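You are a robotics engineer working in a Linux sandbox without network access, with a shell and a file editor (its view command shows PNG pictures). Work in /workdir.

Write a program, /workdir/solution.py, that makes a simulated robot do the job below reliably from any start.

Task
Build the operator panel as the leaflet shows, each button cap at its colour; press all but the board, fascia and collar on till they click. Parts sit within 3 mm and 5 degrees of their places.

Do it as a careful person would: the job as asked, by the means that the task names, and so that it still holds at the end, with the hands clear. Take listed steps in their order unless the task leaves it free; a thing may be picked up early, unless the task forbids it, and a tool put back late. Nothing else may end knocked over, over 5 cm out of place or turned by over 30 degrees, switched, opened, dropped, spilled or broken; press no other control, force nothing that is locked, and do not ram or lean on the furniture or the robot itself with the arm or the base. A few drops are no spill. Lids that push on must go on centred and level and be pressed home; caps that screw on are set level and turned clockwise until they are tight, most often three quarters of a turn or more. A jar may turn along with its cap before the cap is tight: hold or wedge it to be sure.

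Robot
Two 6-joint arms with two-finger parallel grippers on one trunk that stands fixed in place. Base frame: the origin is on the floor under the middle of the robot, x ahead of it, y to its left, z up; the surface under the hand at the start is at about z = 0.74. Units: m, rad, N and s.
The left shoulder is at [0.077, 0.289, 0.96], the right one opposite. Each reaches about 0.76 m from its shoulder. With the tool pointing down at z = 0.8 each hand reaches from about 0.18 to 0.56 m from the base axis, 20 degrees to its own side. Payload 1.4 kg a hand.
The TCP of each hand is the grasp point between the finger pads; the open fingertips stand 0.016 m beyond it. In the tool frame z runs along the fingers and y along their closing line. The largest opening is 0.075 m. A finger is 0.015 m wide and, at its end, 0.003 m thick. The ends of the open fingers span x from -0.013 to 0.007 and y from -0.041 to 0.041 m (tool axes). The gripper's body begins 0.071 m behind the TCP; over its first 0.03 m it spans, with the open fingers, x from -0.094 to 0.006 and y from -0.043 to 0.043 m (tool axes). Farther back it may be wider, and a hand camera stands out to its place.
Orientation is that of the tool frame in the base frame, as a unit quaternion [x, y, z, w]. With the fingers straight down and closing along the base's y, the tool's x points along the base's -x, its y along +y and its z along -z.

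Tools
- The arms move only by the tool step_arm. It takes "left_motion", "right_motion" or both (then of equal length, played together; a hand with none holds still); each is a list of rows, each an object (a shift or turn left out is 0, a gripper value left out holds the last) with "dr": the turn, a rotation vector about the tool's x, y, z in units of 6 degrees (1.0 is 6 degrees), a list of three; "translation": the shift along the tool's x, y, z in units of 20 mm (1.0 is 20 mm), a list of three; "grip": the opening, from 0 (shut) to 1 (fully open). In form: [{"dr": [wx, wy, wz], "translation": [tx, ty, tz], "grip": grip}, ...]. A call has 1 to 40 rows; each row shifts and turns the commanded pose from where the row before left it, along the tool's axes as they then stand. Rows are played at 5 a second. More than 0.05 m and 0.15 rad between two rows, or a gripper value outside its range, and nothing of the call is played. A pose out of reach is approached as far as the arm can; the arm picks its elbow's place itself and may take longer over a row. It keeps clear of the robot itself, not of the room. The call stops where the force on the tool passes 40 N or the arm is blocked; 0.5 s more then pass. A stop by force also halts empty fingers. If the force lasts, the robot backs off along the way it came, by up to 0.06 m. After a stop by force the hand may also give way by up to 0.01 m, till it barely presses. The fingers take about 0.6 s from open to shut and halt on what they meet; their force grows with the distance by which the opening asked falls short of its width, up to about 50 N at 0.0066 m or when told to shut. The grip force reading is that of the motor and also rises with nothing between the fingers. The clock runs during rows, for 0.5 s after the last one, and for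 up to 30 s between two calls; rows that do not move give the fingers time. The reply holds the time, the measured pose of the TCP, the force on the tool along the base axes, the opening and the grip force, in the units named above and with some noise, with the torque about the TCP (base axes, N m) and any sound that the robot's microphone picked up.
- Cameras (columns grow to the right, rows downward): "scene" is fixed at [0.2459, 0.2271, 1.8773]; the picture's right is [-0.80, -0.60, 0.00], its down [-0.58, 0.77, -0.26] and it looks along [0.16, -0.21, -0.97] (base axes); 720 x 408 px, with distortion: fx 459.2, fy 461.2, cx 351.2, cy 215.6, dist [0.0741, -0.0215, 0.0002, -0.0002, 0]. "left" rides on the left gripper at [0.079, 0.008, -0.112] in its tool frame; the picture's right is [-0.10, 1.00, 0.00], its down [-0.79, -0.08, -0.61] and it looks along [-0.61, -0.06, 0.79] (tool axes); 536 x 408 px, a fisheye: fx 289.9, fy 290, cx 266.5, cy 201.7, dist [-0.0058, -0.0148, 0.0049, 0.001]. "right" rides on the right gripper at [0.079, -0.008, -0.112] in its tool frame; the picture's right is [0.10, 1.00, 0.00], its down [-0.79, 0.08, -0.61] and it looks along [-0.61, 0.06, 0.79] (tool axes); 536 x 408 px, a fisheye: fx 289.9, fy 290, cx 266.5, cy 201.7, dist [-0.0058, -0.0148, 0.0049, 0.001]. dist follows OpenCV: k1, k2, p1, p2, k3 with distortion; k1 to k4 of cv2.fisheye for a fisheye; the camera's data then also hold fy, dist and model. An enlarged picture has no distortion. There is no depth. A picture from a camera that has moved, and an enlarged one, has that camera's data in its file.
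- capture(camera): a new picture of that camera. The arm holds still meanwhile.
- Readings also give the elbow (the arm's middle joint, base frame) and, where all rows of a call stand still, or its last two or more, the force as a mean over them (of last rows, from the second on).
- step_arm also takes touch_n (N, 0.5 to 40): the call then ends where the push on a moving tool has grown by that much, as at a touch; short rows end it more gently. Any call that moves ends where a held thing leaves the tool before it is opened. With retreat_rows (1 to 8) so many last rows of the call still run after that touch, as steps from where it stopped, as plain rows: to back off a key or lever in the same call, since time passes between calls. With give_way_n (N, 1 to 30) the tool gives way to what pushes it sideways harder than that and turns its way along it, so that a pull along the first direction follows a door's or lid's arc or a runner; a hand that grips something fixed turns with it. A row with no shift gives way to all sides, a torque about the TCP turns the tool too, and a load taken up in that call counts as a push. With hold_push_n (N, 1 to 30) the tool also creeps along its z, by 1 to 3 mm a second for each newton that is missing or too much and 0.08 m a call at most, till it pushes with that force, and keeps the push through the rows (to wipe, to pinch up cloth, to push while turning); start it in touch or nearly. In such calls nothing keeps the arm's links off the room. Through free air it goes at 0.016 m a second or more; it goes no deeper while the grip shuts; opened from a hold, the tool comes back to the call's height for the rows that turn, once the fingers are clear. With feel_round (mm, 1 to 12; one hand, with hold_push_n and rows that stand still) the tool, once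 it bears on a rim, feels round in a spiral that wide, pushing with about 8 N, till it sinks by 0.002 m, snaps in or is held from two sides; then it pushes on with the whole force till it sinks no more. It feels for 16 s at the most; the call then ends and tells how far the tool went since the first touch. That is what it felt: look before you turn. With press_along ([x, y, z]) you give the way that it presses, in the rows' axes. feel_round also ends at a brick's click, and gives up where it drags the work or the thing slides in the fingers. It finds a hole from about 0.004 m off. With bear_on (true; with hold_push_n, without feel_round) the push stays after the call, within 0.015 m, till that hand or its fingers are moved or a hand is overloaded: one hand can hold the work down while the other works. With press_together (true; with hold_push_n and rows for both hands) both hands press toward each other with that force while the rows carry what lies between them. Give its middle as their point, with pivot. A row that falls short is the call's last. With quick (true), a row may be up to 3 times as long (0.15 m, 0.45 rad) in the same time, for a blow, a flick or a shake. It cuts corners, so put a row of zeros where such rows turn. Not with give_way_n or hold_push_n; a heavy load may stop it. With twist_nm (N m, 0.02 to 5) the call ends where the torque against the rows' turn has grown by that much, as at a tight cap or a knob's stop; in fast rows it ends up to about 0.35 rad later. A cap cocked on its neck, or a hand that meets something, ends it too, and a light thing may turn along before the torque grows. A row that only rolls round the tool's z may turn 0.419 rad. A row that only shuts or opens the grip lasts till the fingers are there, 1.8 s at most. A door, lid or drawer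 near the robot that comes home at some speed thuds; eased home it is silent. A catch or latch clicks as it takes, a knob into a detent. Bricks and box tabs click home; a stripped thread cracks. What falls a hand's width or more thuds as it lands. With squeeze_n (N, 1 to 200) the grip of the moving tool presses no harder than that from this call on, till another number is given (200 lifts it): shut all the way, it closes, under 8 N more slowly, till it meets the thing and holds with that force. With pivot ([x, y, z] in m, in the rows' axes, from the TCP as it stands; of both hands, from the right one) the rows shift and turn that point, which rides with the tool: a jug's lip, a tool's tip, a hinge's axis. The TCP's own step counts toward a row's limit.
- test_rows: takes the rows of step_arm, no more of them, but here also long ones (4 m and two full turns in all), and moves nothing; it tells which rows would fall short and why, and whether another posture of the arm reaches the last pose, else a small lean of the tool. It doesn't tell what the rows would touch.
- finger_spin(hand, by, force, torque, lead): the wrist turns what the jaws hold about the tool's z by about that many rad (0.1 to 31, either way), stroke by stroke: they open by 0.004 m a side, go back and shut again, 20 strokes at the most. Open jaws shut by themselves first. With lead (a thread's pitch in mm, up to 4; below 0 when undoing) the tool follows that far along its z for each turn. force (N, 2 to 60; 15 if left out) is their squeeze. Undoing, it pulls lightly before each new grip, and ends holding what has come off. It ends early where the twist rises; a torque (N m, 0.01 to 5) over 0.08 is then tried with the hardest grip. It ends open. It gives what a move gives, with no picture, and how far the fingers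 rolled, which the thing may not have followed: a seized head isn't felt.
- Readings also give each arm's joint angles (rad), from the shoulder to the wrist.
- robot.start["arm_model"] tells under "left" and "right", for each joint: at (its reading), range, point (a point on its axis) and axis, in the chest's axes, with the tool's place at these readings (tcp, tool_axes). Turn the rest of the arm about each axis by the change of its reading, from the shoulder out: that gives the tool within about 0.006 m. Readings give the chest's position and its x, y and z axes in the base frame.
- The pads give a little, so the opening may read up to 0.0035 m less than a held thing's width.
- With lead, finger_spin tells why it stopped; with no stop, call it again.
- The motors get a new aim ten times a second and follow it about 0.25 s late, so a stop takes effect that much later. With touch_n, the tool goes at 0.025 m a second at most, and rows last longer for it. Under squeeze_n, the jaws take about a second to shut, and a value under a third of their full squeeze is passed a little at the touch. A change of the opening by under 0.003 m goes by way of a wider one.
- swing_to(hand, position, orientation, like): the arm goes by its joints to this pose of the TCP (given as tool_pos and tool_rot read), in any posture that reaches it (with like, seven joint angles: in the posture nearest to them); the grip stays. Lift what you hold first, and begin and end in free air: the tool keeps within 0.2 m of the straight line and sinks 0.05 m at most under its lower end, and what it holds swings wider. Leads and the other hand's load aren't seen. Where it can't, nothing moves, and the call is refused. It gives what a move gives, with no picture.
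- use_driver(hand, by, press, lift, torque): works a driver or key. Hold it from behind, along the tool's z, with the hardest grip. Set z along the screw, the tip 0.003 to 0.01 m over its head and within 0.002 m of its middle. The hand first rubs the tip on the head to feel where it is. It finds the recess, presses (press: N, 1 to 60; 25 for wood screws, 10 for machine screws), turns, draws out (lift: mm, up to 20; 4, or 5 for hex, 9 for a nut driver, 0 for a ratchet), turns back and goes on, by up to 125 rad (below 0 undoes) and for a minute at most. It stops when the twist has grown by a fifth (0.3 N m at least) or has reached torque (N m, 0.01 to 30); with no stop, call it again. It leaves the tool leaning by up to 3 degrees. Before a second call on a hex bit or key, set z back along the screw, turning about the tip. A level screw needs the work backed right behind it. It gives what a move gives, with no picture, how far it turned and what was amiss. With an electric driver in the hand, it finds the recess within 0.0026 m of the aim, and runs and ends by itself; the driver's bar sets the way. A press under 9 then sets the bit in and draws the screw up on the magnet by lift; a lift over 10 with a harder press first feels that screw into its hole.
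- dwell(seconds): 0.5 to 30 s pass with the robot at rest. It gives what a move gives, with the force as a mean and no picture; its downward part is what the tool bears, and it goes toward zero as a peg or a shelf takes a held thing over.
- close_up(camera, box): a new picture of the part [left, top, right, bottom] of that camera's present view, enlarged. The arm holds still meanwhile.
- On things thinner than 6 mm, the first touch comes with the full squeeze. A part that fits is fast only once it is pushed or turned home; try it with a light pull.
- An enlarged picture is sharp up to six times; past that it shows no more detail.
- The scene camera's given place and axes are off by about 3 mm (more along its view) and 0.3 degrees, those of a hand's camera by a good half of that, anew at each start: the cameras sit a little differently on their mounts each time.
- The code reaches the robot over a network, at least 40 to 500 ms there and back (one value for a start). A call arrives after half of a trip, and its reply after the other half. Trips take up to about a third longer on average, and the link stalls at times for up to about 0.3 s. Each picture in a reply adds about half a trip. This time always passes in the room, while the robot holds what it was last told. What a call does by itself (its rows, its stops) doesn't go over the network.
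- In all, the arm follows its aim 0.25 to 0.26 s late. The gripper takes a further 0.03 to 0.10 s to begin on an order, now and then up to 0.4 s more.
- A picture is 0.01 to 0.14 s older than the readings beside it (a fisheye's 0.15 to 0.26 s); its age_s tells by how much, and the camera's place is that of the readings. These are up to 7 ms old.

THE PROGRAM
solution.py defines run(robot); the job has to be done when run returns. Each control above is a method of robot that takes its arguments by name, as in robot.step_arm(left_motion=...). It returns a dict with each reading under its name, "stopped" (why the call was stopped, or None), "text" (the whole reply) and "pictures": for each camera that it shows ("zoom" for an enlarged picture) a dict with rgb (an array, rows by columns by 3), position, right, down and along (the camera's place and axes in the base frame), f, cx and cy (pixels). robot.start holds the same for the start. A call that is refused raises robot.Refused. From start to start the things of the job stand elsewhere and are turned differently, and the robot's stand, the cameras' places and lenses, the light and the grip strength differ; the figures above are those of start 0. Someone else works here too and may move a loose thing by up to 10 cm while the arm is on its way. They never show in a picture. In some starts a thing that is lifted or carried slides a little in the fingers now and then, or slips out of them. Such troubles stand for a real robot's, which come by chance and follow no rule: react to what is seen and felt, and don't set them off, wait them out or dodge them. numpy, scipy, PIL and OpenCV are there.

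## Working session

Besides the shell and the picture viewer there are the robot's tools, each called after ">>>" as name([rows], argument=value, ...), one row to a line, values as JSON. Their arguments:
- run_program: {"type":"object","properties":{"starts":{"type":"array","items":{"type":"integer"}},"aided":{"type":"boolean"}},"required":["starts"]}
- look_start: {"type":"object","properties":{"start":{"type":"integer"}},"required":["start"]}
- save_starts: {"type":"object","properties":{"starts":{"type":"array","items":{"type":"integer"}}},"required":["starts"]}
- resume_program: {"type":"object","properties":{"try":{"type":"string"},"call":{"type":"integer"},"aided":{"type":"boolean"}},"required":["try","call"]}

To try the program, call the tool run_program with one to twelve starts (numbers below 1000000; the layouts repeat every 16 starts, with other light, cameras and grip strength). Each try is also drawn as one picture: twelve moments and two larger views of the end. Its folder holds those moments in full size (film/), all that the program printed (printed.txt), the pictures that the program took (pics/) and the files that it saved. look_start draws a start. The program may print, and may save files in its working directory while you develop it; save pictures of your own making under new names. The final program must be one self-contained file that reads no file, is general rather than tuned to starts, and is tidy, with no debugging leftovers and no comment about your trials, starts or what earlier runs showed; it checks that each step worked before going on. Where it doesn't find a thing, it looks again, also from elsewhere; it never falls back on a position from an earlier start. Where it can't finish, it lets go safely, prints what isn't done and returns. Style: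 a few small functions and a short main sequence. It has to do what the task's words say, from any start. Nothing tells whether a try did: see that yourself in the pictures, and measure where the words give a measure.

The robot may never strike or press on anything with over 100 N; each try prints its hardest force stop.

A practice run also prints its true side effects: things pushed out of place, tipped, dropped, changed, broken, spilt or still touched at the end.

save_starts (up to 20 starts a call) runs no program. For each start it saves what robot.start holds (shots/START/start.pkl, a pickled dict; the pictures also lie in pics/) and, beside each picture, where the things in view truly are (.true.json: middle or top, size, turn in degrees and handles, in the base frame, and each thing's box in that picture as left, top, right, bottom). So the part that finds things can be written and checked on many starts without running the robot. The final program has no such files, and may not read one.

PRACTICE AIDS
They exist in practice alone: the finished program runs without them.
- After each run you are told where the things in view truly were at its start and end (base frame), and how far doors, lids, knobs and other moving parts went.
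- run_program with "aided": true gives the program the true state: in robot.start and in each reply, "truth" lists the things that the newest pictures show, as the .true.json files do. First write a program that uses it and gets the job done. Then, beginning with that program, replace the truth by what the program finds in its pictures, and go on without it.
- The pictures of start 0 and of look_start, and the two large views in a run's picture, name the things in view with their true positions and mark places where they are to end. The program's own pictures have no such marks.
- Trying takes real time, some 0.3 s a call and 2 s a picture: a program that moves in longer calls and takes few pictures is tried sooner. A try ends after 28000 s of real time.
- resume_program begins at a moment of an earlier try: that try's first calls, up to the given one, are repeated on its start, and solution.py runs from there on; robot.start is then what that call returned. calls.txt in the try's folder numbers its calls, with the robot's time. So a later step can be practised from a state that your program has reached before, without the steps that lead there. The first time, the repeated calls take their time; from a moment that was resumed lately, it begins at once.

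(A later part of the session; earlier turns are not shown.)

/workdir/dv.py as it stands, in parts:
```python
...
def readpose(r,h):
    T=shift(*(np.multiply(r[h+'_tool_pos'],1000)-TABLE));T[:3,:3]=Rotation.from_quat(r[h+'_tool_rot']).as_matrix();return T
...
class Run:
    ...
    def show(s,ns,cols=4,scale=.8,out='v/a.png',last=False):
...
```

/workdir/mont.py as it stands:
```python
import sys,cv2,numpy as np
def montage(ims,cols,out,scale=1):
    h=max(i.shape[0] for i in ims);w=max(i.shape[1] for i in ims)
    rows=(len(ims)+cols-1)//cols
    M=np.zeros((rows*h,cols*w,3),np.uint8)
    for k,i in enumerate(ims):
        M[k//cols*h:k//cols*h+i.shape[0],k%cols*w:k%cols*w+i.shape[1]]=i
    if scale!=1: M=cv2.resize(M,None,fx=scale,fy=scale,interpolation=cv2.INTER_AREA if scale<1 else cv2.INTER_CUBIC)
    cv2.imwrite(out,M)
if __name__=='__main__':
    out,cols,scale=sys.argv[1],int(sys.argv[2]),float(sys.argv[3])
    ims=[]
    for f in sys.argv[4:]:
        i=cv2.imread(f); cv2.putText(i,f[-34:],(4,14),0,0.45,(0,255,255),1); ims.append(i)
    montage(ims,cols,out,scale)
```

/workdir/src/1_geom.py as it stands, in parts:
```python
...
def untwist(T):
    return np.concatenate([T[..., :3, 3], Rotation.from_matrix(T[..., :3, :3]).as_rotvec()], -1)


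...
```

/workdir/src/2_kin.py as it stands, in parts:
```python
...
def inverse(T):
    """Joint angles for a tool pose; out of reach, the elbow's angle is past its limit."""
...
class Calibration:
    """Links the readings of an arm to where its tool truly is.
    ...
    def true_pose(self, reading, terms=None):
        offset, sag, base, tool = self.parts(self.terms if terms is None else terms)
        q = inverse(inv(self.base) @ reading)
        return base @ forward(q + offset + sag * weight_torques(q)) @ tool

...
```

>>> run_program(starts=[1,4,0,2])

```text
start 1: the program ran to its end; ended at 127 s after 100 calls; force stops 0; side effects: none; picture: runs/011_start1/film.png
truly, at the start (base frame, m): green circuit board middle [0.522, 0.46, 0.767], turned -92.0 degrees; black fascia middle [0.473, -0.214, 0.747], turned -89.0 degrees; yellow collar middle [0.246, -0.122, 0.744], turned 31.0 degrees; orange relay middle [0.422, 0.5, 0.749], turned -80.0 degrees; orange relay middle [0.558, 0.231, 0.749], turned -174.0 degrees; blue screen middle [0.363, 0.333, 0.747], turned -137.0 degrees; grey push rivet middle [0.209, 0.51, 0.753], turned 63.0 degrees; grey push rivet middle [0.305, 0.05, 0.753], turned -36.0 degrees; grey push rivet middle [0.295, 0.28, 0.753], turned 141.0 degrees; grey push rivet middle [0.22, -0.046, 0.753], turned 40.0 degrees; white glass window middle [0.234, 0.363, 0.747], turned 23.0 degrees; green button cap middle [0.345, -0.123, 0.748], turned -157.0 degrees; blue button cap middle [0.268, -0.301, 0.748], turned 11.0 degrees; white button cap middle [0.224, 0.011, 0.748], turned 4.0 degrees; orange button cap middle [0.304, -0.106, 0.748], turned 117.0 degrees; yellow button cap middle [0.347, -0.307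, 0.748], turned 36.0 degrees
truly, at the end (base frame, m): green circuit board middle [0.522, 0.46, 0.767], turned -92.0 degrees; black fascia middle [0.473, -0.214, 0.747], turned -89.0 degrees; yellow collar middle [0.246, -0.122, 0.744], turned 31.0 degrees; orange relay middle [0.422, 0.5, 0.749], turned -80.0 degrees; orange relay middle [0.558, 0.231, 0.749], turned -174.0 degrees; blue screen middle [0.363, 0.333, 0.747], turned -137.0 degrees; grey push rivet middle [0.209, 0.51, 0.753], turned 63.0 degrees; grey push rivet middle [0.305, 0.05, 0.753], turned -36.0 degrees; grey push rivet middle [0.295, 0.28, 0.753], turned 141.0 degrees; grey push rivet middle [0.22, -0.046, 0.753], turned 40.0 degrees; white glass window middle [0.234, 0.363, 0.747], turned 23.0 degrees; green button cap middle [0.345, -0.123, 0.748], turned -157.0 degrees; blue button cap middle [0.268, -0.301, 0.748], turned 11.0 degrees; white button cap middle [0.224, 0.011, 0.748], turned 4.0 degrees; orange button cap middle [0.304, -0.106, 0.748], turned 117.0 degrees; yellow button cap middle [0.347, -0.307, 0.748], turned 36.0 degrees
left [-0.84  0.35  1.55] 9 [0.41 0.31 0.19 0.13 0.09 0.09]
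right [-0.46  0.7   1.77] 8 [0.13 0.26 0.26 0.12 0.08 0.14]
24 ['blue cap', 'board', 'collar', 'fascia', 'green cap', 'green cap', 'housing', 'knob', 'knob', 'leaflet', 'mushroom', 'orange cap', 'rack', 'relay', 'relay', 'rivet', 'rivet', 'rivet', 'rivet', 'screen', 'white cap', 'window', 'window', 'yellow cap']
calls 100 real 225 wait 203

start 4: the program ran to its end; ended at 152 s after 137 calls; force stops 0; side effects: none; picture: runs/011_start4/film.png
truly, at the start (base frame, m): green circuit board middle [0.47, 0.375, 0.767], turned -90.0 degrees; black fascia middle [0.488, -0.203, 0.747], turned -94.0 degrees; yellow collar middle [0.258, -0.283, 0.744], turned 17.0 degrees; orange relay middle [0.255, 0.406, 0.749], turned 163.0 degrees; orange relay middle [0.574, 0.392, 0.749], turned 119.0 degrees; blue screen middle [0.32, 0.468, 0.747], turned 49.0 degrees; grey push rivet middle [0.22, 0.341, 0.753], turned 147.0 degrees; grey push rivet middle [0.283, 0.205, 0.753], turned -176.0 degrees; grey push rivet middle [0.37, 0.271, 0.753], turned -28.0 degrees; grey push rivet middle [0.291, 0.117, 0.753], turned 32.0 degrees; white glass window middle [0.286, 0.3, 0.747], turned -68.0 degrees; green button cap middle [0.365, -0.095, 0.748], turned -112.0 degrees; blue button cap middle [0.282, -0.382, 0.748], turned 15.0 degrees; white button cap middle [0.284, -0.017, 0.748], turned -47.0 degrees; orange button cap middle [0.37, -0.139, 0.748], turned -69.0 degrees; yellow button cap middle [0.333, -0.186, 0.748], turned 163.0 degrees
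truly, at the end (base frame, m): green circuit board middle [0.47, 0.375, 0.767], turned -90.0 degrees; black fascia middle [0.488, -0.203, 0.747], turned -94.0 degrees; yellow collar middle [0.258, -0.283, 0.744], turned 17.0 degrees; orange relay middle [0.255, 0.406, 0.749], turned 163.0 degrees; orange relay middle [0.574, 0.392, 0.749], turned 119.0 degrees; blue screen middle [0.32, 0.468, 0.747], turned 49.0 degrees; grey push rivet middle [0.22, 0.341, 0.753], turned 147.0 degrees; grey push rivet middle [0.283, 0.205, 0.753], turned -176.0 degrees; grey push rivet middle [0.37, 0.271, 0.753], turned -28.0 degrees; grey push rivet middle [0.291, 0.117, 0.753], turned 32.0 degrees; white glass window middle [0.286, 0.3, 0.747], turned -68.0 degrees; green button cap middle [0.365, -0.095, 0.748], turned -112.0 degrees; blue button cap middle [0.282, -0.382, 0.748], turned 15.0 degrees; white button cap middle [0.284, -0.017, 0.748], turned -47.0 degrees; orange button cap middle [0.37, -0.139, 0.748], turned -69.0 degrees; yellow button cap middle [0.333, -0.186, 0.748], turned 163.0 degrees
left [3.73 0.74 1.01] 8 [0.66 0.46 0.2  0.11 0.13 0.15]
right [ 3.01 -0.49 -3.2 ] 8 [3.25 2.91 5.16 0.71 0.56 0.13]
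47 ['blue cap', 'blue cap', 'board', 'collar', 'collar', 'fascia', 'green cap', 'green cap', 'green cap', 'green cap', 'green cap', 'housing', 'knob', 'knob', 'knob', 'knob', 'leaflet', 'mushroom', 'mushroom', 'mushroom', 'orange cap', 'orange cap', 'orange cap', 'orange cap', 'rack', 'relay', 'relay', 'rivet', 'rivet', 'rivet', 'rivet', 'rivet', 'rivet', 'rivet', 'rivet', 'screen', 'screen', 'white cap', 'white cap', 'white cap', 'white cap', 'window', 'window', 'yellow cap', 'yellow cap', 'yellow cap', 'yellow cap']
calls 137 real 323 wait 271

start 0: the program ran to its end; ended at 123 s after 98 calls; force stops 0; side effects: none; picture: runs/011_start0/film.png
truly, at the start (base frame, m): green circuit board middle [0.572, 0.305, 0.767], turned -86.0 degrees; black fascia middle [0.682, -0.297, 0.747], turned -10.0 degrees; yellow collar middle [0.337, -0.311, 0.744], turned -74.0 degrees; orange relay middle [0.636, 0.043, 0.749], turned 2.0 degrees; orange relay middle [0.401, -0.071, 0.749], turned -82.0 degrees; blue screen middle [0.34, 0.269, 0.747], turned -92.0 degrees; grey push rivet middle [0.343, 0.184, 0.753], turned 140.0 degrees; grey push rivet middle [0.642, -0.003, 0.753], turned -161.0 degrees; grey push rivet middle [0.651, -0.111, 0.753], turned 70.0 degrees; grey push rivet middle [0.654, -0.054, 0.753], turned -81.0 degrees; white glass window middle [0.49, 0.48, 0.747], turned 129.0 degrees; green button cap middle [0.365, -0.219, 0.748], turned 29.0 degrees; blue button cap middle [0.435, -0.343, 0.748], turned 114.0 degrees; white button cap middle [0.349, -0.099, 0.748], turned -49.0 degrees; orange button cap middle [0.395, -0.131, 0.748], turned -43.0 degrees; yellow button cap middle [0.516, -0.372, 0.748], turned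 -79.0 degrees
truly, at the end (base frame, m): green circuit board middle [0.572, 0.305, 0.767], turned -86.0 degrees; black fascia middle [0.682, -0.297, 0.747], turned -10.0 degrees; yellow collar middle [0.337, -0.311, 0.744], turned -74.0 degrees; orange relay middle [0.636, 0.043, 0.749], turned 2.0 degrees; orange relay middle [0.401, -0.071, 0.749], turned -82.0 degrees; blue screen middle [0.34, 0.269, 0.747], turned -92.0 degrees; grey push rivet middle [0.343, 0.184, 0.753], turned 140.0 degrees; grey push rivet middle [0.642, -0.003, 0.753], turned -161.0 degrees; grey push rivet middle [0.651, -0.111, 0.753], turned 70.0 degrees; grey push rivet middle [0.654, -0.054, 0.753], turned -81.0 degrees; white glass window middle [0.49, 0.48, 0.747], turned 129.0 degrees; green button cap middle [0.365, -0.219, 0.748], turned 29.0 degrees; blue button cap middle [0.435, -0.343, 0.748], turned 114.0 degrees; white button cap middle [0.349, -0.099, 0.748], turned -49.0 degrees; orange button cap middle [0.395, -0.131, 0.748], turned -43.0 degrees; yellow button cap middle [0.516, -0.372, 0.748], turned -79.0 degrees
left [ 1.86 -0.1  -1.04] 9 [0.26 0.23 0.22 0.13 0.1  0.05]
right [-0.03  1.82 -1.45] 9 [0.71 0.92 0.53 0.18 0.18 0.12]
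24 ['blue cap', 'board', 'collar', 'fascia', 'green cap', 'green cap', 'housing', 'knob', 'knob', 'leaflet', 'mushroom', 'orange cap', 'rack', 'relay', 'relay', 'rivet', 'rivet', 'rivet', 'rivet', 'screen', 'white cap', 'window', 'window', 'yellow cap']
calls 98 real 217 wait 198

start 2: the program ran to its end; ended at 104 s after 105 calls; force stops 0; side effects: none; picture: runs/011_start2/film.png
truly, at the start (base frame, m): green circuit board middle [0.676, 0.383, 0.767], turned -85.0 degrees; black fascia middle [0.633, -0.215, 0.747], turned -85.0 degrees; yellow collar middle [0.356, -0.143, 0.744], turned 174.0 degrees; orange relay middle [0.705, 0.183, 0.749], turned 35.0 degrees; orange relay middle [0.384, 0.199, 0.749], turned 119.0 degrees; blue screen middle [0.417, 0.421, 0.747], turned -179.0 degrees; grey push rivet middle [0.459, -0.08, 0.753], turned -63.0 degrees; grey push rivet middle [0.431, -0.181, 0.753], turned 128.0 degrees; grey push rivet middle [0.69, 0.022, 0.753], turned -2.0 degrees; grey push rivet middle [0.568, 0.229, 0.753], turned 88.0 degrees; white glass window middle [0.49, 0.307, 0.747], turned 35.0 degrees; green button cap middle [0.473, -0.306, 0.748], turned -100.0 degrees; blue button cap middle [0.571, -0.442, 0.748], turned 93.0 degrees; white button cap middle [0.416, -0.066, 0.748], turned 96.0 degrees; orange button cap middle [0.382, -0.213, 0.748], turned 32.0 degrees; yellow button cap middle [0.43, -0.281, 0.748], turned -92.0 degrees
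truly, at the end (base frame, m): green circuit board middle [0.676, 0.383, 0.767], turned -85.0 degrees; black fascia middle [0.633, -0.215, 0.747], turned -85.0 degrees; yellow collar middle [0.356, -0.143, 0.744], turned 174.0 degrees; orange relay middle [0.705, 0.183, 0.749], turned 35.0 degrees; orange relay middle [0.384, 0.199, 0.749], turned 119.0 degrees; blue screen middle [0.417, 0.421, 0.747], turned -179.0 degrees; grey push rivet middle [0.459, -0.08, 0.753], turned -63.0 degrees; grey push rivet middle [0.431, -0.181, 0.753], turned 128.0 degrees; grey push rivet middle [0.69, 0.022, 0.753], turned -2.0 degrees; grey push rivet middle [0.568, 0.229, 0.753], turned 88.0 degrees; white glass window middle [0.49, 0.307, 0.747], turned 35.0 degrees; green button cap middle [0.473, -0.306, 0.748], turned -100.0 degrees; blue button cap middle [0.571, -0.442, 0.748], turned 93.0 degrees; white button cap middle [0.416, -0.066, 0.748], turned 96.0 degrees; orange button cap middle [0.382, -0.213, 0.748], turned 32.0 degrees; yellow button cap middle [0.43, -0.281, 0.748], turned -92.0 degrees
left [-0.77  0.37  1.86] 9 [0.73 0.65 1.1  0.19 0.14 0.14]
right [-2.19 -0.51  0.76] 7 [1.02 0.75 0.83 0.22 0.23 0.12]
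30 ['blue cap', 'board', 'collar', 'collar', 'fascia', 'green cap', 'green cap', 'green cap', 'housing', 'knob', 'knob', 'knob', 'leaflet', 'mushroom', 'mushroom', 'orange cap', 'orange cap', 'rack', 'relay', 'relay', 'rivet', 'rivet', 'rivet', 'rivet', 'rivet', 'screen', 'white cap', 'window', 'yellow cap', 'yellow cap']
calls 105 real 218 wait 195
```

```bash
cd /workdir && cat > t6.py <<'E'
from dv import *
r=Run(sys.argv[1]);side=sys.argv[2]
ns=[n for n,v in r.views.items() if v['side']==side and ('calibrate' in v['caller'] or 'find_housing' in v['caller'] or 'fingertips' in v['caller'])]
print(ns);r.show(ns,cols=4,scale=.7)
c=Calibration(side);c.terms=r.d['terms'][side];print(c.terms/c.SPREAD)
for rd,s,h,w in r.d['sights'][side]: print(untwist(h@c.true_pose(rd)@s)*[1,1,1,57,57,57], inverse(inv(c.base)@rd))
E
python t6.py 011_start4 right
```

```text
[65, 67, 69, 71, 73, 75, 77, 79, 81, 83, 85, 87]
[-0.36  1.53 -4.58 -1.92  0.11 -0.91  0.   -2.68 19.61 -1.94 -0.66  0.   -1.31  1.08  1.26  0.54 -1.39 -0.51 -0.32  4.2   0.72 -2.43 -0.46 -0.39]
[-6.74  2.09 -7.56 -0.47  0.65  0.12] [ 0.52  0.32  1.2   1.36  0.   -0.  ]
[0.06 7.49 0.96 0.58 0.94 0.37] [ 1.19  0.68  1.44  0.55 -0.51 -0.71]
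[ 4.76 -1.44 -3.22 -1.47 -0.73 -0.02] [ 0.87  1.19  0.42  1.56 -0.03 -0.58]
[-4.07  3.45 -3.78  0.07  0.77  0.  ] [ 0.63  0.04  2.03  0.67 -0.17 -0.33]
[ 0.82 -1.05 -0.64  0.85  0.8   0.03] [ 0.59  0.19  2.23 -0.19  0.1   0.13]
[ 0.12  0.   11.3  -0.74 -0.06  0.1 ] [0.82 1.11 0.61 1.46 0.06 0.9 ]
[ 0.91 -1.81  1.5  -0.45  0.17  0.16] [0.88 0.43 1.79 0.86 0.2  0.96]
[-1.68  1.1  -0.76  0.22 -0.26 -0.09] [0.22 0.03 2.4  0.44 0.88 1.2 ]
```

View /workdir/v/a.png

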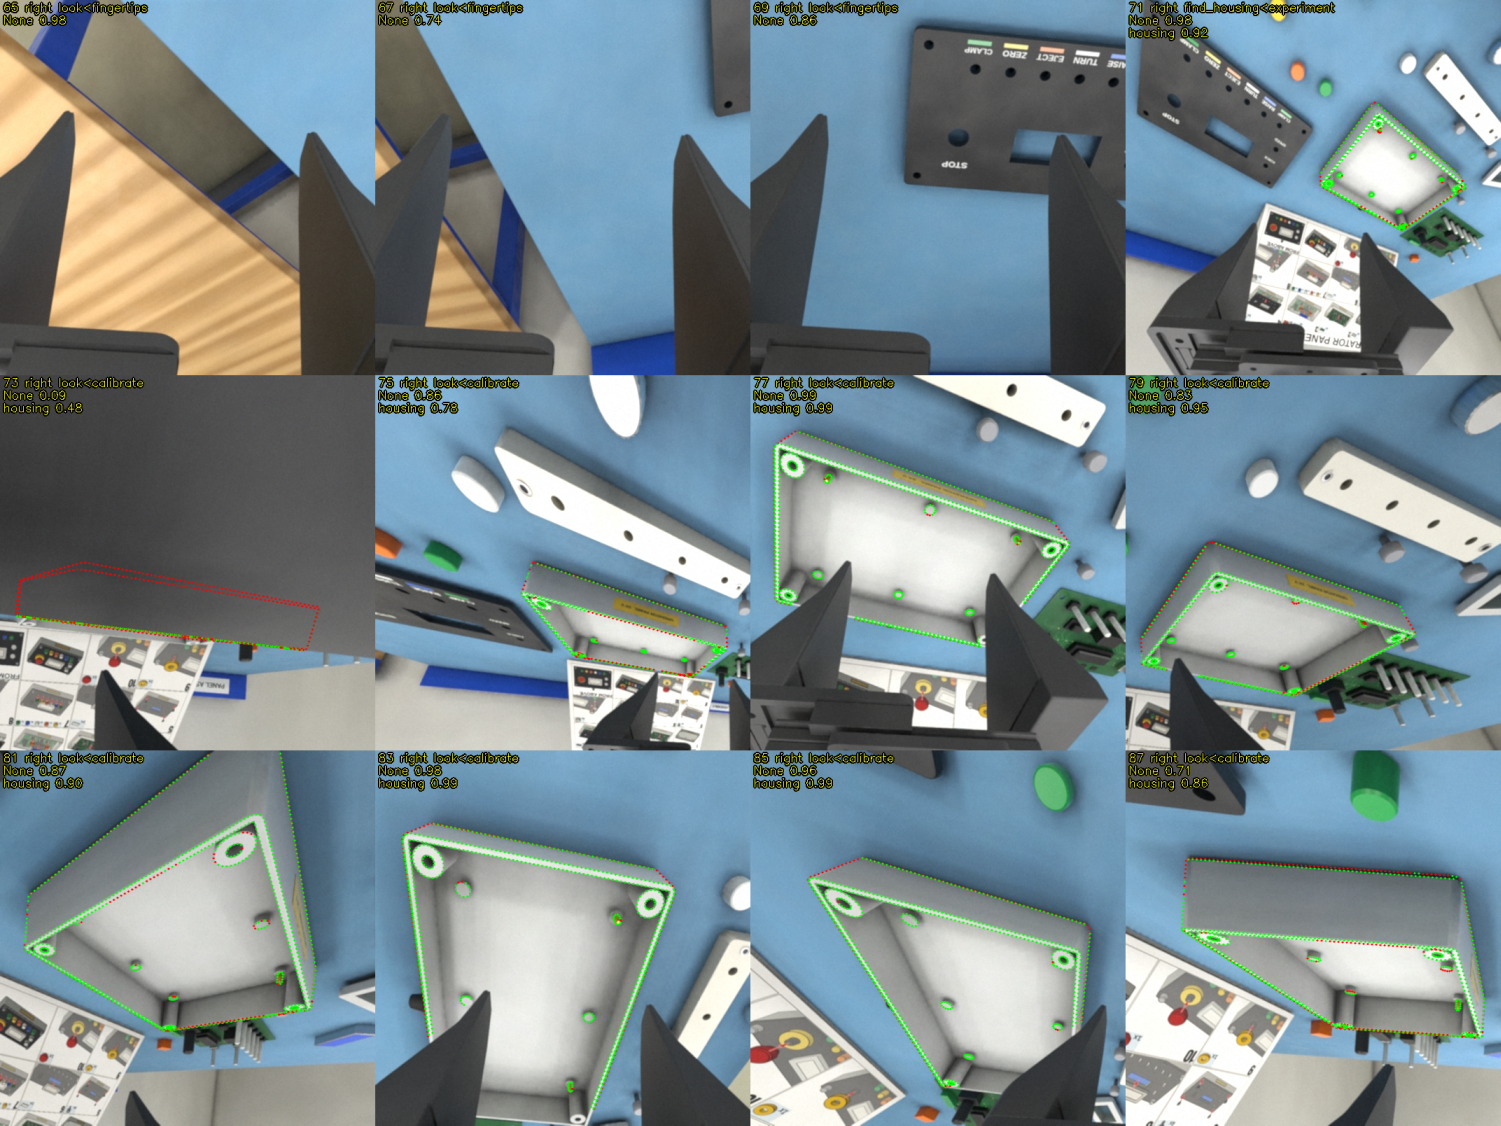

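```bash
cd /workdir && cat > t7.py <<'E'
from dv import *
r=Run(sys.argv[1]);side=sys.argv[2]
c=Calibration(side)
for n,name,k,rep in r.calls:
    if n in r.views and r.views[n]['side']==side and any(w in r.views[n]['caller'] for w in('calibrate','find_housing')):
        prev=r.calls[n-2][3]
        print(n,'%.1f'%rep['t'],np.array(rep[side+'_joint angles']),inverse(inv(c.base)@r.views[n]['reading']),(readpose(rep,side)-readpose(prev,side))[:3,3],(r.views[n]['reading']-readpose(rep,side))[:3,3],prev['stopped'],len(r.calls[n-2][2][side+'_motion']))
print(r.calls[74][3]['text']);print(r.calls[71][3]['text'])
E
python t7.py 011_start4 right;python t7.py 011_start2 right | head -12; cat runs/011_start4/pics/*zoom.json | head -30
```

```text
{"position": [0.1747, 0.4267, 1.1099], "right": [-0.6354, 0.7722, -0.0036], "down": [0.6137, 0.5078, 0.6045], "along": [0.4687, 0.3819, -0.7965], "f": 665.7, "cx": 265.1, "cy": 262.0, "age_s": 0.213}{"position": [0.2916, 0.3929, 1.113], "right": [-0.2437, 0.9699, 0.0033], "down": [0.7594, 0.1887, 0.6226], "along": [0.6033, 0.1542, -0.7825], "f": 662.4, "cx": 266.4, "cy": 264.5, "age_s": 0.233}{"position": [0.301, 0.1761, 1.1299], "right": [0.575, 0.8181, 0.0179], "down": [0.4969, -0.3664, 0.7866], "along": [0.6501, -0.4434, -0.6171], "f": 308.2, "cx": 264.5, "cy": 365.7, "age_s": 0.204}{"position": [0.2048, 0.3649, 0.8839], "right": [0.8332, 0.5528, 0.0137], "down": [0.0157, -0.0484, 0.9987], "along": [0.5527, -0.8319, -0.049], "f": 515.6, "cx": 194.2, "cy": 525.8, "age_s": 0.233}{"position": [0.2905, 0.3616, 1.0111], "right": [0.7722, 0.6331, -0.0552], "down": [0.4412, -0.4716, 0.7636], "along": [0.4573, -0.6139, -0.6434], "f": 632.2, "cx": 382.4, "cy": 361.0, "age_s": 0.207}{"position": [0.2399, 0.2792, 0.881], "right": [0.5673, 0.8215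, 0.0565], "down": [0.0578, -0.1082, 0.9924], "along": [0.8214, -0.5598, -0.1088], "f": 346.7, "cx": 376.5, "cy": 485.1, "age_s": 0.228}{"position": [0.1467, 0.2499, 1.0115], "right": [0.6003, 0.7973, 0.0623], "down": [0.2319, -0.248, 0.9406], "along": [0.7654, -0.5502, -0.3338], "f": 529.0, "cx": 211.5, "cy": 567.0, "age_s": 0.215}{"position": [0.1947, 0.2118, 1.0887], "right": [-0.1497, 0.9885, 0.0222], "down": [0.814, 0.1104, 0.5704], "along": [0.5614, 0.1035, -0.8211], "f": 584.3, "cx": 544.8, "cy": 358.7, "age_s": 0.228}{"position": [0.2456, 0.0553, 0.9445], "right": [0.0028, 0.9956, 0.0934], "down": [0.5223, -0.0811, 0.8489], "along": [0.8527, 0.0464, -0.5202], "f": 296.1, "cx": 170.5, "cy": 429.0, "age_s": 0.229}{"position": [0.0789, 0.121, 0.882], "right": [0.3806, 0.9068, 0.1813], "down": [0.0289, -0.2076, 0.9778], "along": [0.9243, -0.3669, -0.1052], "f": 451.7, "cx": 63.2, "cy": 475.5, "age_s": 0.221}{"position": [0.1076, 0.1541, 1.0108], "right": [-0.0095, 0.9884, 0.1515], "down": [0.3114, -0.141, 0.9397], "along": [0.9502, 0.056, -0.3065], "f": 522.9, "cx": 410.1, "cy": 541.7, "age_s": 0.208}{"position": [0.3012, 0.1119, 1.1305], "right": [0.6802, 0.733, 0.0093], "down": [0.4676, -0.4436, 0.7645], "along": [0.5645, -0.5157, -0.6445], "f": 308.2, "cx": 264.5, "cy": 365.7, "age_s": 0.234}{"position": [0.3012, 0.1118, 1.1304], "right": [0.6802, 0.733, 0.0095], "down": [0.4678, -0.4441, 0.7642], "along": [0.5644, -0.5153, -0.6449], "f": 796.6, "cx": 457.3, "cy": 485.6, "age_s": 0.23}{"position": [0.3012, 0.1118, 1.1304], "right": [0.6802, 0.733, 0.0095], "down": [0.4679, -0.4441, 0.7641], "along": [0.5643, -0.5153, -0.645], "f": 1183.3, "cx": 322.1, "cy": 1016.4, "age_s": 0.224}{"position": [0.3012, 0.1118, 1.1304], "right": [0.6802, 0.733, 0.0095], "down": [0.4679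, -0.4441, 0.7641], "along": [0.5643, -0.5152, -0.645], "f": 802.5, "cx": 967.1, "cy": 680.7, "age_s": 0.208}{"position": [0.3012, 0.1118, 1.1304], "right": [0.6802, 0.733, 0.0095], "down": [0.4679, -0.4441, 0.764], "along": [0.5643, -0.5152, -0.6451], "f": 1071.5, "cx": 591.8, "cy": 972.0, "age_s": 0.233}{"position": [0.3012, 0.1118, 1.1304], "right": [0.6802, 0.7331, 0.0095], "down": [0.468, -0.4441, 0.764], "along": [0.5643, -0.5152, -0.6451], "f": 1040.3, "cx": 638.8, "cy": 960.7, "age_s": 0.225}{"position": [0.3012, 0.1118, 1.1304], "right": [0.6802, 0.7331, 0.0095], "down": [0.4681, -0.4441, 0.764], "along": [0.5643, -0.5151, -0.6452], "f": 1123.6, "cx": 982.5, "cy": 523.8, "age_s": 0.229}{"position": [0.3012, 0.1118, 1.1304], "right": [0.6801, 0.7331, 0.0095], "down": [0.4681, -0.4441, 0.7639], "along": [0.5643, -0.5151, -0.6452], "f": 877.1, "cx": 822.9, "cy": 905.2, "age_s": 0.214}{"position": [0.3012, 0.1118, 1.1303], "right": [0.6801, 0.7331, 0.0095], "down": [0.4681, -0.4441, 0.7639], "along": [0.5642, -0.5151, -0.6452], "f": 1099.5, "cx": 861.0, "cy": 825.8, "age_s": 0.205}{"position": [0.3012, 0.1118, 1.1303], "right": [0.6801, 0.7331, 0.0094], "down": [0.4681, -0.4442, 0.7639], "along": [0.5642, -0.5151, -0.6452], "f": 1191.6, "cx": 714.2, "cy": 874.7, "age_s": 0.217}{"position": [0.3012, 0.1118, 1.1303], "right": [0.6801, 0.7331, 0.0094], "down": [0.4682, -0.4442, 0.7639], "along": [0.5642, -0.5151, -0.6453], "f": 1126.7, "cx": 624.4, "cy": 941.2, "age_s": 0.205}{"position": [0.3012, 0.1118, 1.1303], "right": [0.6801, 0.7331, 0.0094], "down": [0.4682, -0.4442, 0.7639], "along": [0.5642, -0.5151, -0.6453], "f": 1607.3, "cx": -25.0, "cy": 497.8, "age_s": 0.226}{"position": [0.3012, 0.1118, 1.1303], "right": [0.6801, 0.7331, 0.0094], "down": [0.4683, -0.4442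, 0.7638], "along": [0.5641, -0.515, -0.6454], "f": 860.5, "cx": 1022.2, "cy": 542.6, "age_s": 0.204}{"position": [0.3395, 0.1679, 1.1258], "right": [0.5083, 0.8611, 0.0094], "down": [0.5595, -0.3385, 0.7565], "along": [0.6546, -0.3794, -0.6539], "f": 308.2, "cx": 264.5, "cy": 365.7, "age_s": 0.232}{"position": [0.3393, 0.1675, 1.1257], "right": [0.5088, 0.8608, 0.0098], "down": [0.5595, -0.3394, 0.7561], "along": [0.6543, -0.3793, -0.6543], "f": 883.7, "cx": 816.8, "cy": 907.6, "age_s": 0.226}{"position": [0.3393, 0.1675, 1.1257], "right": [0.5088, 0.8609, 0.0099], "down": [0.5595, -0.3394, 0.7561], "along": [0.6542, -0.3792, -0.6544], "f": 1652.3, "cx": 486.2, "cy": 392.4, "age_s": 0.224}{"position": [0.3393, 0.1675, 1.1257], "right": [0.5088, 0.8609, 0.0099], "down": [0.5596, -0.3394, 0.7561], "along": [0.6542, -0.3792, -0.6544], "f": 1321.1, "cx": 173.2, "cy": 938.5, "age_s": 0.232}{"position": [0.3597, 0.2535, 1.1285], "right": [0.2122, 0.9773, 0.0068], "down": [0.6396, -0.144, 0.755], "along": [0.7388, -0.1559, -0.6557], "f": 308.2, "cx": 264.5, "cy": 365.7, "age_s": 0.213}{"position": [0.3597, 0.2535, 1.1285], "right": [0.2123, 0.9772, 0.0066], "down": [0.6397, -0.144, 0.755], "along": [0.7387, -0.1561, -0.6557], "f": 1124.6, "cx": -282.8, "cy": 855.6, "age_s": 0.231}{"position": [0.3597, 0.2535, 1.1285], "right": [0.2123, 0.9772, 0.0066], "down": [0.6397, -0.144, 0.755], "along": [0.7387, -0.1561, -0.6557], "f": 1154.3, "cx": 714.9, "cy": 890.8, "age_s": 0.233}{"position": [0.2149, 0.3471, 1.1188], "right": [-0.3416, 0.9395, -0.0242], "down": [0.7816, 0.2983, 0.5477], "along": [0.5218, 0.1683, -0.8363], "f": 308.2, "cx": 264.5, "cy": 365.7, "age_s": 0.234}{"position": [0.215, 0.3471, 1.1188], "right": [-0.3416, 0.9395, -0.0242], "down": [0.7817, 0.2983, 0.5477],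 "along": [0.5218, 0.1682, -0.8364], "f": 804.2, "cx": 881.1, "cy": 881.4, "age_s": 0.226}{"position": [0.2149, 0.3471, 1.1188], "right": [-0.3417, 0.9395, -0.0242], "down": [0.7818, 0.2984, 0.5475], "along": [0.5216, 0.1682, -0.8365], "f": 1136.6, "cx": 570.6, "cy": 943.7, "age_s": 0.204}{"position": [0.2149, 0.3471, 1.1188], "right": [-0.3417, 0.9395, -0.0242], "down": [0.7818, 0.2985, 0.5474], "along": [0.5215, 0.1682, -0.8366], "f": 1506.6, "cx": -16.3, "cy": 701.5, "age_s": 0.229}{"position": [0.2148, 0.3471, 1.1188], "right": [-0.3418, 0.9395, -0.0243], "down": [0.7819, 0.2985, 0.5473], "along": [0.5214, 0.1682, -0.8366], "f": 1275.4, "cx": 122.3, "cy": 954.1, "age_s": 0.209}{"position": [0.2148, 0.347, 1.1188], "right": [-0.3418, 0.9395, -0.0243], "down": [0.7819, 0.2986, 0.5472], "along": [0.5214, 0.1682, -0.8366], "f": 883.7, "cx": 816.8, "cy": 907.6, "age_s": 0.225}{"position": [0.2148, 0.347, 1.1188], "right": [-0.3418, 0.9394, -0.0243], "down": [0.7819, 0.2986, 0.5472], "along": [0.5213, 0.1681, -0.8367], "f": 1190.4, "cx": 326.7, "cy": 1019.3, "age_s": 0.203}{"position": [0.2148, 0.347, 1.1188], "right": [-0.3419, 0.9394, -0.0243], "down": [0.7819, 0.2987, 0.5471], "along": [0.5212, 0.1681, -0.8367], "f": 1313.7, "cx": 797.2, "cy": 732.8, "age_s": 0.23}{"position": [0.2351, 0.2635, 1.1216], "right": [0.262, 0.9645, -0.0351], "down": [0.817, -0.2023, 0.5399], "along": [0.5136, -0.1701, -0.841], "f": 308.2, "cx": 264.5, "cy": 365.7, "age_s": 0.211}{"position": [0.2349, 0.263, 1.1219], "right": [0.2641, 0.9639, -0.0349], "down": [0.8168, -0.2043, 0.5396], "along": [0.513, -0.171, -0.8412], "f": 654.7, "cx": -85.6, "cy": 362.2, "age_s": 0.226}{"position": [0.2349, 0.263, 1.122], "right": [0.264, 0.9639, -0.0349], "down": [0.8169, -0.2042, 0.5396], "along": [0.513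, -0.1709, -0.8412], "f": 905.4, "cx": 856.2, "cy": 888.7, "age_s": 0.228}{"position": [0.2053, 0.18, 1.1224], "right": [0.7654, 0.6425, -0.0369], "down": [0.5531, -0.6275, 0.5481], "along": [0.329, -0.4399, -0.8355], "f": 308.2, "cx": 264.5, "cy": 365.7, "age_s": 0.219}{"position": [0.2053, 0.18, 1.1224], "right": [0.7653, 0.6425, -0.0368], "down": [0.5532, -0.6275, 0.548], "along": [0.329, -0.4397, -0.8356], "f": 1080.3, "cx": 991.3, "cy": 1.3, "age_s": 0.217}{"position": [0.175, -0.4257, 1.1152], "right": [0.6357, 0.7719, 0.0031], "down": [0.6086, -0.5037, 0.6131], "along": [0.4748, -0.3878, -0.79], "f": 676.1, "cx": 274.7, "cy": 263.2, "age_s": 0.239}{"position": [0.2932, -0.393, 1.1173], "right": [0.2499, 0.9682, 0.0073], "down": [0.7576, -0.2002, 0.6211], "along": [0.6029, -0.1497, -0.7836], "f": 669.1, "cx": 274.6, "cy": 265.8, "age_s": 0.229}{"position": [0.2845, -0.3068, 1.0936], "right": [-0.0934, 0.9956, 0.0057], "down": [0.7961, 0.0713, 0.6009], "along": [0.5978, 0.0607, -0.7994], "f": 665.7, "cx": 276.0, "cy": 265.8, "age_s": 0.241}{"position": [0.287, -0.1769, 1.1305], "right": [-0.5799, 0.8143, -0.0229], "down": [0.4806, 0.3647, 0.7975], "along": [0.6578, 0.4514, -0.6029], "f": 308.2, "cx": 264.5, "cy": 365.7, "age_s": 0.242}{"position": [0.0965, -0.1219, 0.8819], "right": [-0.2624, 0.957, -0.1241], "down": [-0.0035, 0.1276, 0.9918], "along": [0.9649, 0.2607, -0.0301], "f": 518.3, "cx": 18.4, "cy": 477.9, "age_s": 0.219}{"position": [0.176, 0.0948, 0.905], "right": [-0.4089, 0.9074, -0.0973], "down": [0.1776, 0.1837, 0.9668], "along": [0.8952, 0.3781, -0.2363], "f": 213.4, "cx": 457.4, "cy": 457.4, "age_s": 0.223}{"position": [0.274, 0.0463, 0.983], "right": [-0.3774, 0.9255, -0.0323], "down": [0.7299, 0.3188, 0.6047], "along": [0.5699, 0.2046, -0.7958], "f":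 402.9, "cx": 244.7, "cy": 327.3, "age_s": 0.233}{"position": [0.22, -0.1534, 0.9911], "right": [-0.3404, 0.9383, -0.0605], "down": [0.4258, 0.2112, 0.8798], "along": [0.8383, 0.2738, -0.4714], "f": 428.1, "cx": -33.5, "cy": 451.2, "age_s": 0.221}{"position": [0.3216, -0.1448, 0.8998], "right": [-0.7222, 0.6822, -0.1136], "down": [-0.0797, 0.0811, 0.9935], "along": [0.687, 0.7267, -0.0042], "f": 402.5, "cx": 87.6, "cy": 530.2, "age_s": 0.219}{"position": [0.4258, -0.0522, 0.9716], "right": [-0.9689, -0.2384, 0.0669], "down": [-0.1445, 0.7636, 0.6293], "along": [-0.2011, 0.6001, -0.7742], "f": 451.7, "cx": 277.4, "cy": 412.7, "age_s": 0.229}{"position": [0.3255, -0.1234, 0.9487], "right": [-0.9275, -0.3706, 0.0481], "down": [-0.2073, 0.6175, 0.7588], "along": [-0.3109, 0.6938, -0.6496], "f": 367.2, "cx": 600.0, "cy": 420.2, "age_s": 0.239}{"position": [0.313, -0.2782, 0.8785], "right": [-0.9967, -0.0471, -0.0658], "down": [-0.066, 0.0014, 0.9978], "along": [-0.0469, 0.9988, -0.0045], "f": 699.3, "cx": 559.0, "cy": 556.6, "age_s": 0.224}{"position": [0.3113, -0.1544, 1.1385], "right": [-0.7808, 0.624, -0.0295], "down": [0.38, 0.512, 0.7704], "along": [0.4958, 0.5904, -0.6369], "f": 308.2, "cx": 264.5, "cy": 365.7, "age_s": 0.234}{"position": [0.3114, -0.1544, 1.1385], "right": [-0.7809, 0.624, -0.0294], "down": [0.3801, 0.512, 0.7703], "along": [0.4957, 0.5903, -0.637], "f": 942.3, "cx": -224.8, "cy": 927.1, "age_s": 0.242}{"position": [0.3113, -0.1544, 1.1385], "right": [-0.7809, 0.6239, -0.0294], "down": [0.3801, 0.5121, 0.7703], "along": [0.4956, 0.5903, -0.6371], "f": 1165.7, "cx": 406.8, "cy": 1009.8, "age_s": 0.219}{"position": [0.3113, -0.1544, 1.1385], "right": [-0.7809, 0.6239, -0.0294], "down": [0.3801, 0.5121, 0.7703], "along": [0.4956, 0.5903, -0.6371], "f": 787.5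, "cx": -348.4, "cy": 873.6, "age_s": 0.214}{"position": [0.3113, -0.1543, 1.1385], "right": [-0.7809, 0.6239, -0.0295], "down": [0.3801, 0.5121, 0.7702], "along": [0.4956, 0.5903, -0.6371], "f": 1032.1, "cx": -114.4, "cy": 957.8, "age_s": 0.216}{"position": [0.3113, -0.1543, 1.1384], "right": [-0.7809, 0.6239, -0.0295], "down": [0.3801, 0.5122, 0.7702], "along": [0.4956, 0.5903, -0.6371], "f": 1203.8, "cx": 275.4, "cy": 1024.8, "age_s": 0.242}{"position": [0.3113, -0.1543, 1.1384], "right": [-0.781, 0.6238, -0.0295], "down": [0.3801, 0.5122, 0.7702], "along": [0.4956, 0.5903, -0.6372], "f": 1120.3, "cx": -463.4, "cy": 482.4, "age_s": 0.227}{"position": [0.3113, -0.1543, 1.1384], "right": [-0.781, 0.6238, -0.0295], "down": [0.3801, 0.5123, 0.7701], "along": [0.4955, 0.5903, -0.6372], "f": 1036.7, "cx": -370.0, "cy": 768.5, "age_s": 0.229}{"position": [0.3113, -0.1543, 1.1384], "right": [-0.781, 0.6238, -0.0295], "down": [0.38, 0.5123, 0.7701], "along": [0.4955, 0.5903, -0.6372], "f": 1094.4, "cx": -331.9, "cy": 814.5, "age_s": 0.216}{"position": [0.3113, -0.1542, 1.1384], "right": [-0.781, 0.6238, -0.0295], "down": [0.38, 0.5123, 0.7701], "along": [0.4955, 0.5903, -0.6373], "f": 869.4, "cx": -510.6, "cy": 479.1, "age_s": 0.241}{"position": [0.3113, -0.1542, 1.1384], "right": [-0.781, 0.6238, -0.0295], "down": [0.38, 0.5124, 0.7701], "along": [0.4955, 0.5903, -0.6373], "f": 1607.3, "cx": 169.2, "cy": 617.5, "age_s": 0.232}{"position": [0.3113, -0.1542, 1.1384], "right": [-0.781, 0.6237, -0.0296], "down": [0.38, 0.5124, 0.7701], "along": [0.4954, 0.5902, -0.6373], "f": 1065.7, "cx": -417.6, "cy": 640.4, "age_s": 0.223}{"position": [0.3113, -0.1542, 1.1384], "right": [-0.7811, 0.6237, -0.0296], "down": [0.38, 0.5125, 0.77], "along": [0.4954, 0.5902, -0.6373], "f": 1346.7, "cx":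 -329.4, "cy": 525.7, "age_s": 0.222}{"position": [0.3631, -0.2527, 1.1328], "right": [-0.458, 0.8878, -0.0462], "down": [0.5592, 0.3282, 0.7613], "along": [0.691, 0.3229, -0.6467], "f": 308.2, "cx": 264.5, "cy": 365.7, "age_s": 0.211}{"position": [0.3631, -0.2525, 1.1329], "right": [-0.4594, 0.887, -0.0464], "down": [0.5583, 0.329, 0.7616], "along": [0.6908, 0.3239, -0.6464], "f": 1029.4, "cx": -118.1, "cy": 956.7, "age_s": 0.242}{"position": [0.3706, -0.3305, 1.1276], "right": [-0.1763, 0.9828, -0.0557], "down": [0.6327, 0.1564, 0.7585], "along": [0.7541, 0.0985, -0.6494], "f": 308.2, "cx": 264.5, "cy": 365.7, "age_s": 0.215}{"position": [0.2338, -0.4001, 1.1236], "right": [0.2412, 0.97, -0.0313], "down": [0.7815, -0.175, 0.5989], "along": [0.5754, -0.1688, -0.8002], "f": 308.2, "cx": 264.5, "cy": 365.7, "age_s": 0.23}{"position": [0.2338, -0.4002, 1.1235], "right": [0.241, 0.97, -0.0325], "down": [0.7812, -0.174, 0.5995], "along": [0.5759, -0.1698, -0.7997], "f": 966.2, "cx": -197.5, "cy": 934.8, "age_s": 0.238}{"position": [0.2338, -0.4002, 1.1235], "right": [0.241, 0.97, -0.0326], "down": [0.7812, -0.174, 0.5996], "along": [0.5759, -0.1698, -0.7997], "f": 1283.7, "cx": -123.0, "cy": 851.9, "age_s": 0.223}{"position": [0.2338, -0.4002, 1.1235], "right": [0.241, 0.97, -0.0326], "down": [0.7812, -0.174, 0.5996], "along": [0.5759, -0.1698, -0.7997], "f": 697.3, "cx": -366.7, "cy": 814.6, "age_s": 0.215}{"position": [0.2338, -0.4002, 1.1235], "right": [0.241, 0.97, -0.0326], "down": [0.7812, -0.174, 0.5996], "along": [0.5759, -0.1698, -0.7997], "f": 1173.9, "cx": 153.4, "cy": 1013.1, "age_s": 0.226}{"position": [0.2338, -0.4002, 1.1235], "right": [0.2411, 0.97, -0.0326], "down": [0.7812, -0.174, 0.5996], "along": [0.5759, -0.1699, -0.7996], "f": 1155.5, "cx": 104.8, "cy":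 1005.1, "age_s": 0.239}{"position": [0.2479, -0.3089, 1.1253], "right": [-0.3566, 0.9339, -0.0234], "down": [0.7454, 0.2995, 0.5955], "along": [0.5632, 0.195, -0.803], "f": 308.2, "cx": 264.5, "cy": 365.7, "age_s": 0.233}{"position": [0.2479, -0.3089, 1.1253], "right": [-0.3566, 0.934, -0.0235], "down": [0.7454, 0.2995, 0.5955], "along": [0.5633, 0.1949, -0.803], "f": 1024.1, "cx": -340.8, "cy": 838.0, "age_s": 0.24}{"position": [0.2479, -0.3089, 1.1253], "right": [-0.3566, 0.934, -0.0235], "down": [0.7454, 0.2995, 0.5956], "along": [0.5633, 0.1949, -0.803], "f": 1179.7, "cx": 168.4, "cy": 1015.5, "age_s": 0.235}{"position": [0.2479, -0.3089, 1.1253], "right": [-0.3566, 0.934, -0.0235], "down": [0.7454, 0.2995, 0.5956], "along": [0.5633, 0.1949, -0.803], "f": 1412.8, "cx": -219.1, "cy": 650.0, "age_s": 0.23}{"position": [0.2479, -0.3089, 1.1253], "right": [-0.3566, 0.9339, -0.0235], "down": [0.7454, 0.2995, 0.5956], "along": [0.5633, 0.1949, -0.803], "f": 881.7, "cx": -446.5, "cy": 640.5, "age_s": 0.213}{"position": [0.2479, -0.3089, 1.1253], "right": [-0.3566, 0.9339, -0.0235], "down": [0.7454, 0.2995, 0.5956], "along": [0.5633, 0.1949, -0.803], "f": 1306.4, "cx": -324.9, "cy": 602.3, "age_s": 0.235}{"position": [0.2479, -0.3089, 1.1253], "right": [-0.3566, 0.9339, -0.0235], "down": [0.7454, 0.2995, 0.5956], "along": [0.5633, 0.1949, -0.803], "f": 1573.0, "cx": -28.8, "cy": -61.7, "age_s": 0.217}{"position": [0.2479, -0.3089, 1.1253], "right": [-0.3566, 0.9339, -0.0236], "down": [0.7454, 0.2995, 0.5956], "along": [0.5633, 0.1949, -0.803], "f": 1259.0, "cx": 564.7, "cy": 905.3, "age_s": 0.232}{"position": [0.2479, -0.3089, 1.1253], "right": [-0.3566, 0.9339, -0.0236], "down": [0.7454, 0.2995, 0.5956], "along": [0.5633, 0.1949, -0.803], "f": 751.9, "cx": -450.8, "cy": 625.6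, "age_s": 0.234}{"position": [0.2479, -0.3089, 1.1253], "right": [-0.3566, 0.9339, -0.0236], "down": [0.7454, 0.2996, 0.5956], "along": [0.5633, 0.1949, -0.803], "f": 1331.5, "cx": -90.0, "cy": 834.0, "age_s": 0.239}{"position": [0.2104, -0.2303, 1.1259], "right": [-0.8314, 0.5554, -0.0173], "down": [0.4328, 0.6668, 0.6066], "along": [0.3485, 0.4968, -0.7948], "f": 308.2, "cx": 264.5, "cy": 365.7, "age_s": 0.239}{"position": [0.2104, -0.2303, 1.1259], "right": [-0.8314, 0.5555, -0.0173], "down": [0.4329, 0.6669, 0.6066], "along": [0.3485, 0.4968, -0.7948], "f": 1107.7, "cx": 530.2, "cy": 985.7, "age_s": 0.224}{"position": [0.2104, -0.2303, 1.1259], "right": [-0.8314, 0.5555, -0.0173], "down": [0.4329, 0.6669, 0.6066], "along": [0.3485, 0.4967, -0.7948], "f": 829.0, "cx": 862.6, "cy": 889.5, "age_s": 0.212}{"position": [0.2104, -0.2303, 1.1259], "right": [-0.8314, 0.5554, -0.0173], "down": [0.4329, 0.6669, 0.6066], "along": [0.3485, 0.4967, -0.7948], "f": 1520.3, "cx": -192.9, "cy": 440.1, "age_s": 0.237}{"position": [0.2104, -0.2303, 1.1259], "right": [-0.8314, 0.5554, -0.0173], "down": [0.4329, 0.6669, 0.6065], "along": [0.3484, 0.4967, -0.7949], "f": 1579.3, "cx": 625.5, "cy": 472.6, "age_s": 0.223}{"position": [0.2104, -0.2303, 1.1259], "right": [-0.8315, 0.5554, -0.0173], "down": [0.4328, 0.667, 0.6064], "along": [0.3484, 0.4967, -0.7949], "f": 1309.3, "cx": 561.4, "cy": 876.1, "age_s": 0.23}{"position": [0.2104, -0.2303, 1.1259], "right": [-0.8315, 0.5554, -0.0173], "down": [0.4328, 0.667, 0.6064], "along": [0.3483, 0.4967, -0.7949], "f": 1487.7, "cx": 572.3, "cy": 714.9, "age_s": 0.215}{"position": [0.2103, -0.2303, 1.1259], "right": [-0.8315, 0.5553, -0.0173], "down": [0.4328, 0.667, 0.6064], "along": [0.3483, 0.4967, -0.7949], "f": 1429.9, "cx": 180.1, "cy": 855.5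, "age_s": 0.221}{"position": [0.2103, -0.2303, 1.1259], "right": [-0.8315, 0.5553, -0.0173], "down": [0.4328, 0.667, 0.6064], "along": [0.3483, 0.4967, -0.7949], "f": 1596.4, "cx": 4.2, "cy": 567.0, "age_s": 0.226}{"position": [0.2103, -0.2303, 1.1259], "right": [-0.8315, 0.5553, -0.0173], "down": [0.4328, 0.667, 0.6064], "along": [0.3483, 0.4967, -0.795], "f": 1589.9, "cx": 454.5, "cy": 616.7, "age_s": 0.241}{"position": [0.2103, -0.2303, 1.1259], "right": [-0.8315, 0.5553, -0.0173], "down": [0.4328, 0.667, 0.6064], "along": [0.3483, 0.4967, -0.795], "f": 1373.4, "cx": -346.5, "cy": 425.6, "age_s": 0.212}Traceback (most recent call last):
  File "/workdir/t7.py", line 7, in <module>
    print(n,'%.1f'%rep['t'],np.array(rep[side+'_joint angles']),inverse(inv(c.base)@r.views[n]['reading']),(readpose(rep,side)-readpose(prev,side))[:3,3],(r.views[n]['reading']-readpose(rep,side))[:3,3],prev['stopped'],len(r.calls[n-2][2][side+'_motion']))
                   ~~~^^^^^
KeyError: 't'
Traceback (most recent call last):
  File "/workdir/t7.py", line 7, in <module>
    print(n,'%.1f'%rep['t'],np.array(rep[side+'_joint angles']),inverse(inv(c.base)@r.views[n]['reading']),(readpose(rep,side)-readpose(prev,side))[:3,3],(r.views[n]['reading']-readpose(rep,side))[:3,3],prev['stopped'],len(r.calls[n-2][2][side+'_motion']))
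                   ~~~^^^^^
KeyError: 't'
```

```bash
cd /workdir && cat > t7.py <<'E'
from dv import *
r=Run(sys.argv[1]);side=sys.argv[2]
c=Calibration(side)
for n,name,k,rep in r.calls:
    if n in r.views and r.views[n]['side']==side and any(w in r.views[n]['caller'] for w in('calibrate','find_housing')):
        prev=r.calls[n-2][3];q=np.array(prev[side+'_joint angles'])
        print(n,'%.1f'%prev['t'],q,inverse(inv(c.base)@readpose(prev,side))-q[[0,1,3,4,5,6]],(r.views[n]['reading']-readpose(prev,side))[:3,3],prev['stopped'],len(r.calls[n-2][2][side+'_motion']))
print(r.calls[71][3]['text'][:900])
E
python t7.py 011_start4 right 2>&1 | cut -c1-900
```

```text
71 76.0 [0.52 0.31 0.   1.2  1.36 1.57 0.  ] [ 0.   -0.    0.   -0.   -1.57  0.  ] [ 0.62  0.36 -0.02] None 7
73 78.9 [ 1.24 -0.21  0.    2.63  0.18  2.32  0.79] [ 0.   -0.    0.   -0.   -3.07 -1.59] [1.45 0.12 0.61] None 9
75 81.8 [1.19 0.67 0.   1.45 0.55 2.08 0.7 ] [ 0.    0.   -0.    0.01 -2.59 -1.41] [ 1.3   1.01 -0.89] None 8
77 84.4 [0.87 1.19 0.   0.43 1.55 1.59 0.58] [ 0.    0.   -0.01  0.   -1.62 -1.16] [1.04 1.12 0.14] None 7
79 86.8 [0.63 0.04 0.   2.02 0.67 1.74 0.33] [ 0.   -0.    0.   -0.   -1.91 -0.66] [-2.77 -2.15 -3.96] None 7
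81 89.2 [ 0.59  0.19  0.    2.24 -0.19  1.46 -0.13] [-0.   -0.    0.   -0.   -1.36  0.26] [1.52 0.97 0.58] None 7
83 92.7 [ 0.82  1.1   0.    0.61  1.46  1.51 -0.9 ] [-0.    0.   -0.01  0.01 -1.46  1.8 ] [-0.94 -0.52 -2.02] None 12
85 94.7 [ 0.88  0.43  0.    1.8   0.86  1.37 -0.96] [-0.    0.    0.    0.   -1.17  1.93] [ 0.47  1.49 -0.26] None 5
87 97.1 [ 0.22  0.03  0.    2.4   0.45  0.69 -1.21] [-0.   -0.    0.   -0.    0.19  2.42] [0.98 1.96 0.37] None 7
t: 78.9
left_tool_pos: [0.2511, 0.4374, 1.0025]
left_tool_rot: [-0.385, 0.922, -0.025, -0.041]
left_wrist_force: [0.8, -0.2, -0.3]
left_wrist_torque: [0.0, 0.01, 0.02]
left_width: 0.0751
left_grasp_force: 0.1
left_joint angles: [-0.665, 0.108, 0.0, 1.642, 1.482, 1.545, 0.124]
left_elbow: [0.0979, 0.33, 1.2222]
right_tool_pos: [0.2289, -0.0875, 0.8702]
right_tool_rot: [-0.104, 0.897, 0.023, 0.429]
right_wrist_force: [0.6, -0.7, 0.4]
right_wrist_torque: [-0.01, 0.01, 0.0]
right_width: 0.0751
right_grasp_force: 0.0
right_joint angles: [1.237, -0.206, 0.0, 2.63, 0.185, 2.32, 0.794]
right_elbow: [0.049, -0.332, 1.2182]
right joints allow a turn about the tool's z of: [0.873, -0.698]
chest position: [0.0002, -0.0002, 0.96]
chest axes: [[1.0, 0.0, 0.0], [0.0, 1.0, 0.0], [0.0, 0.0, 1.0]]
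```

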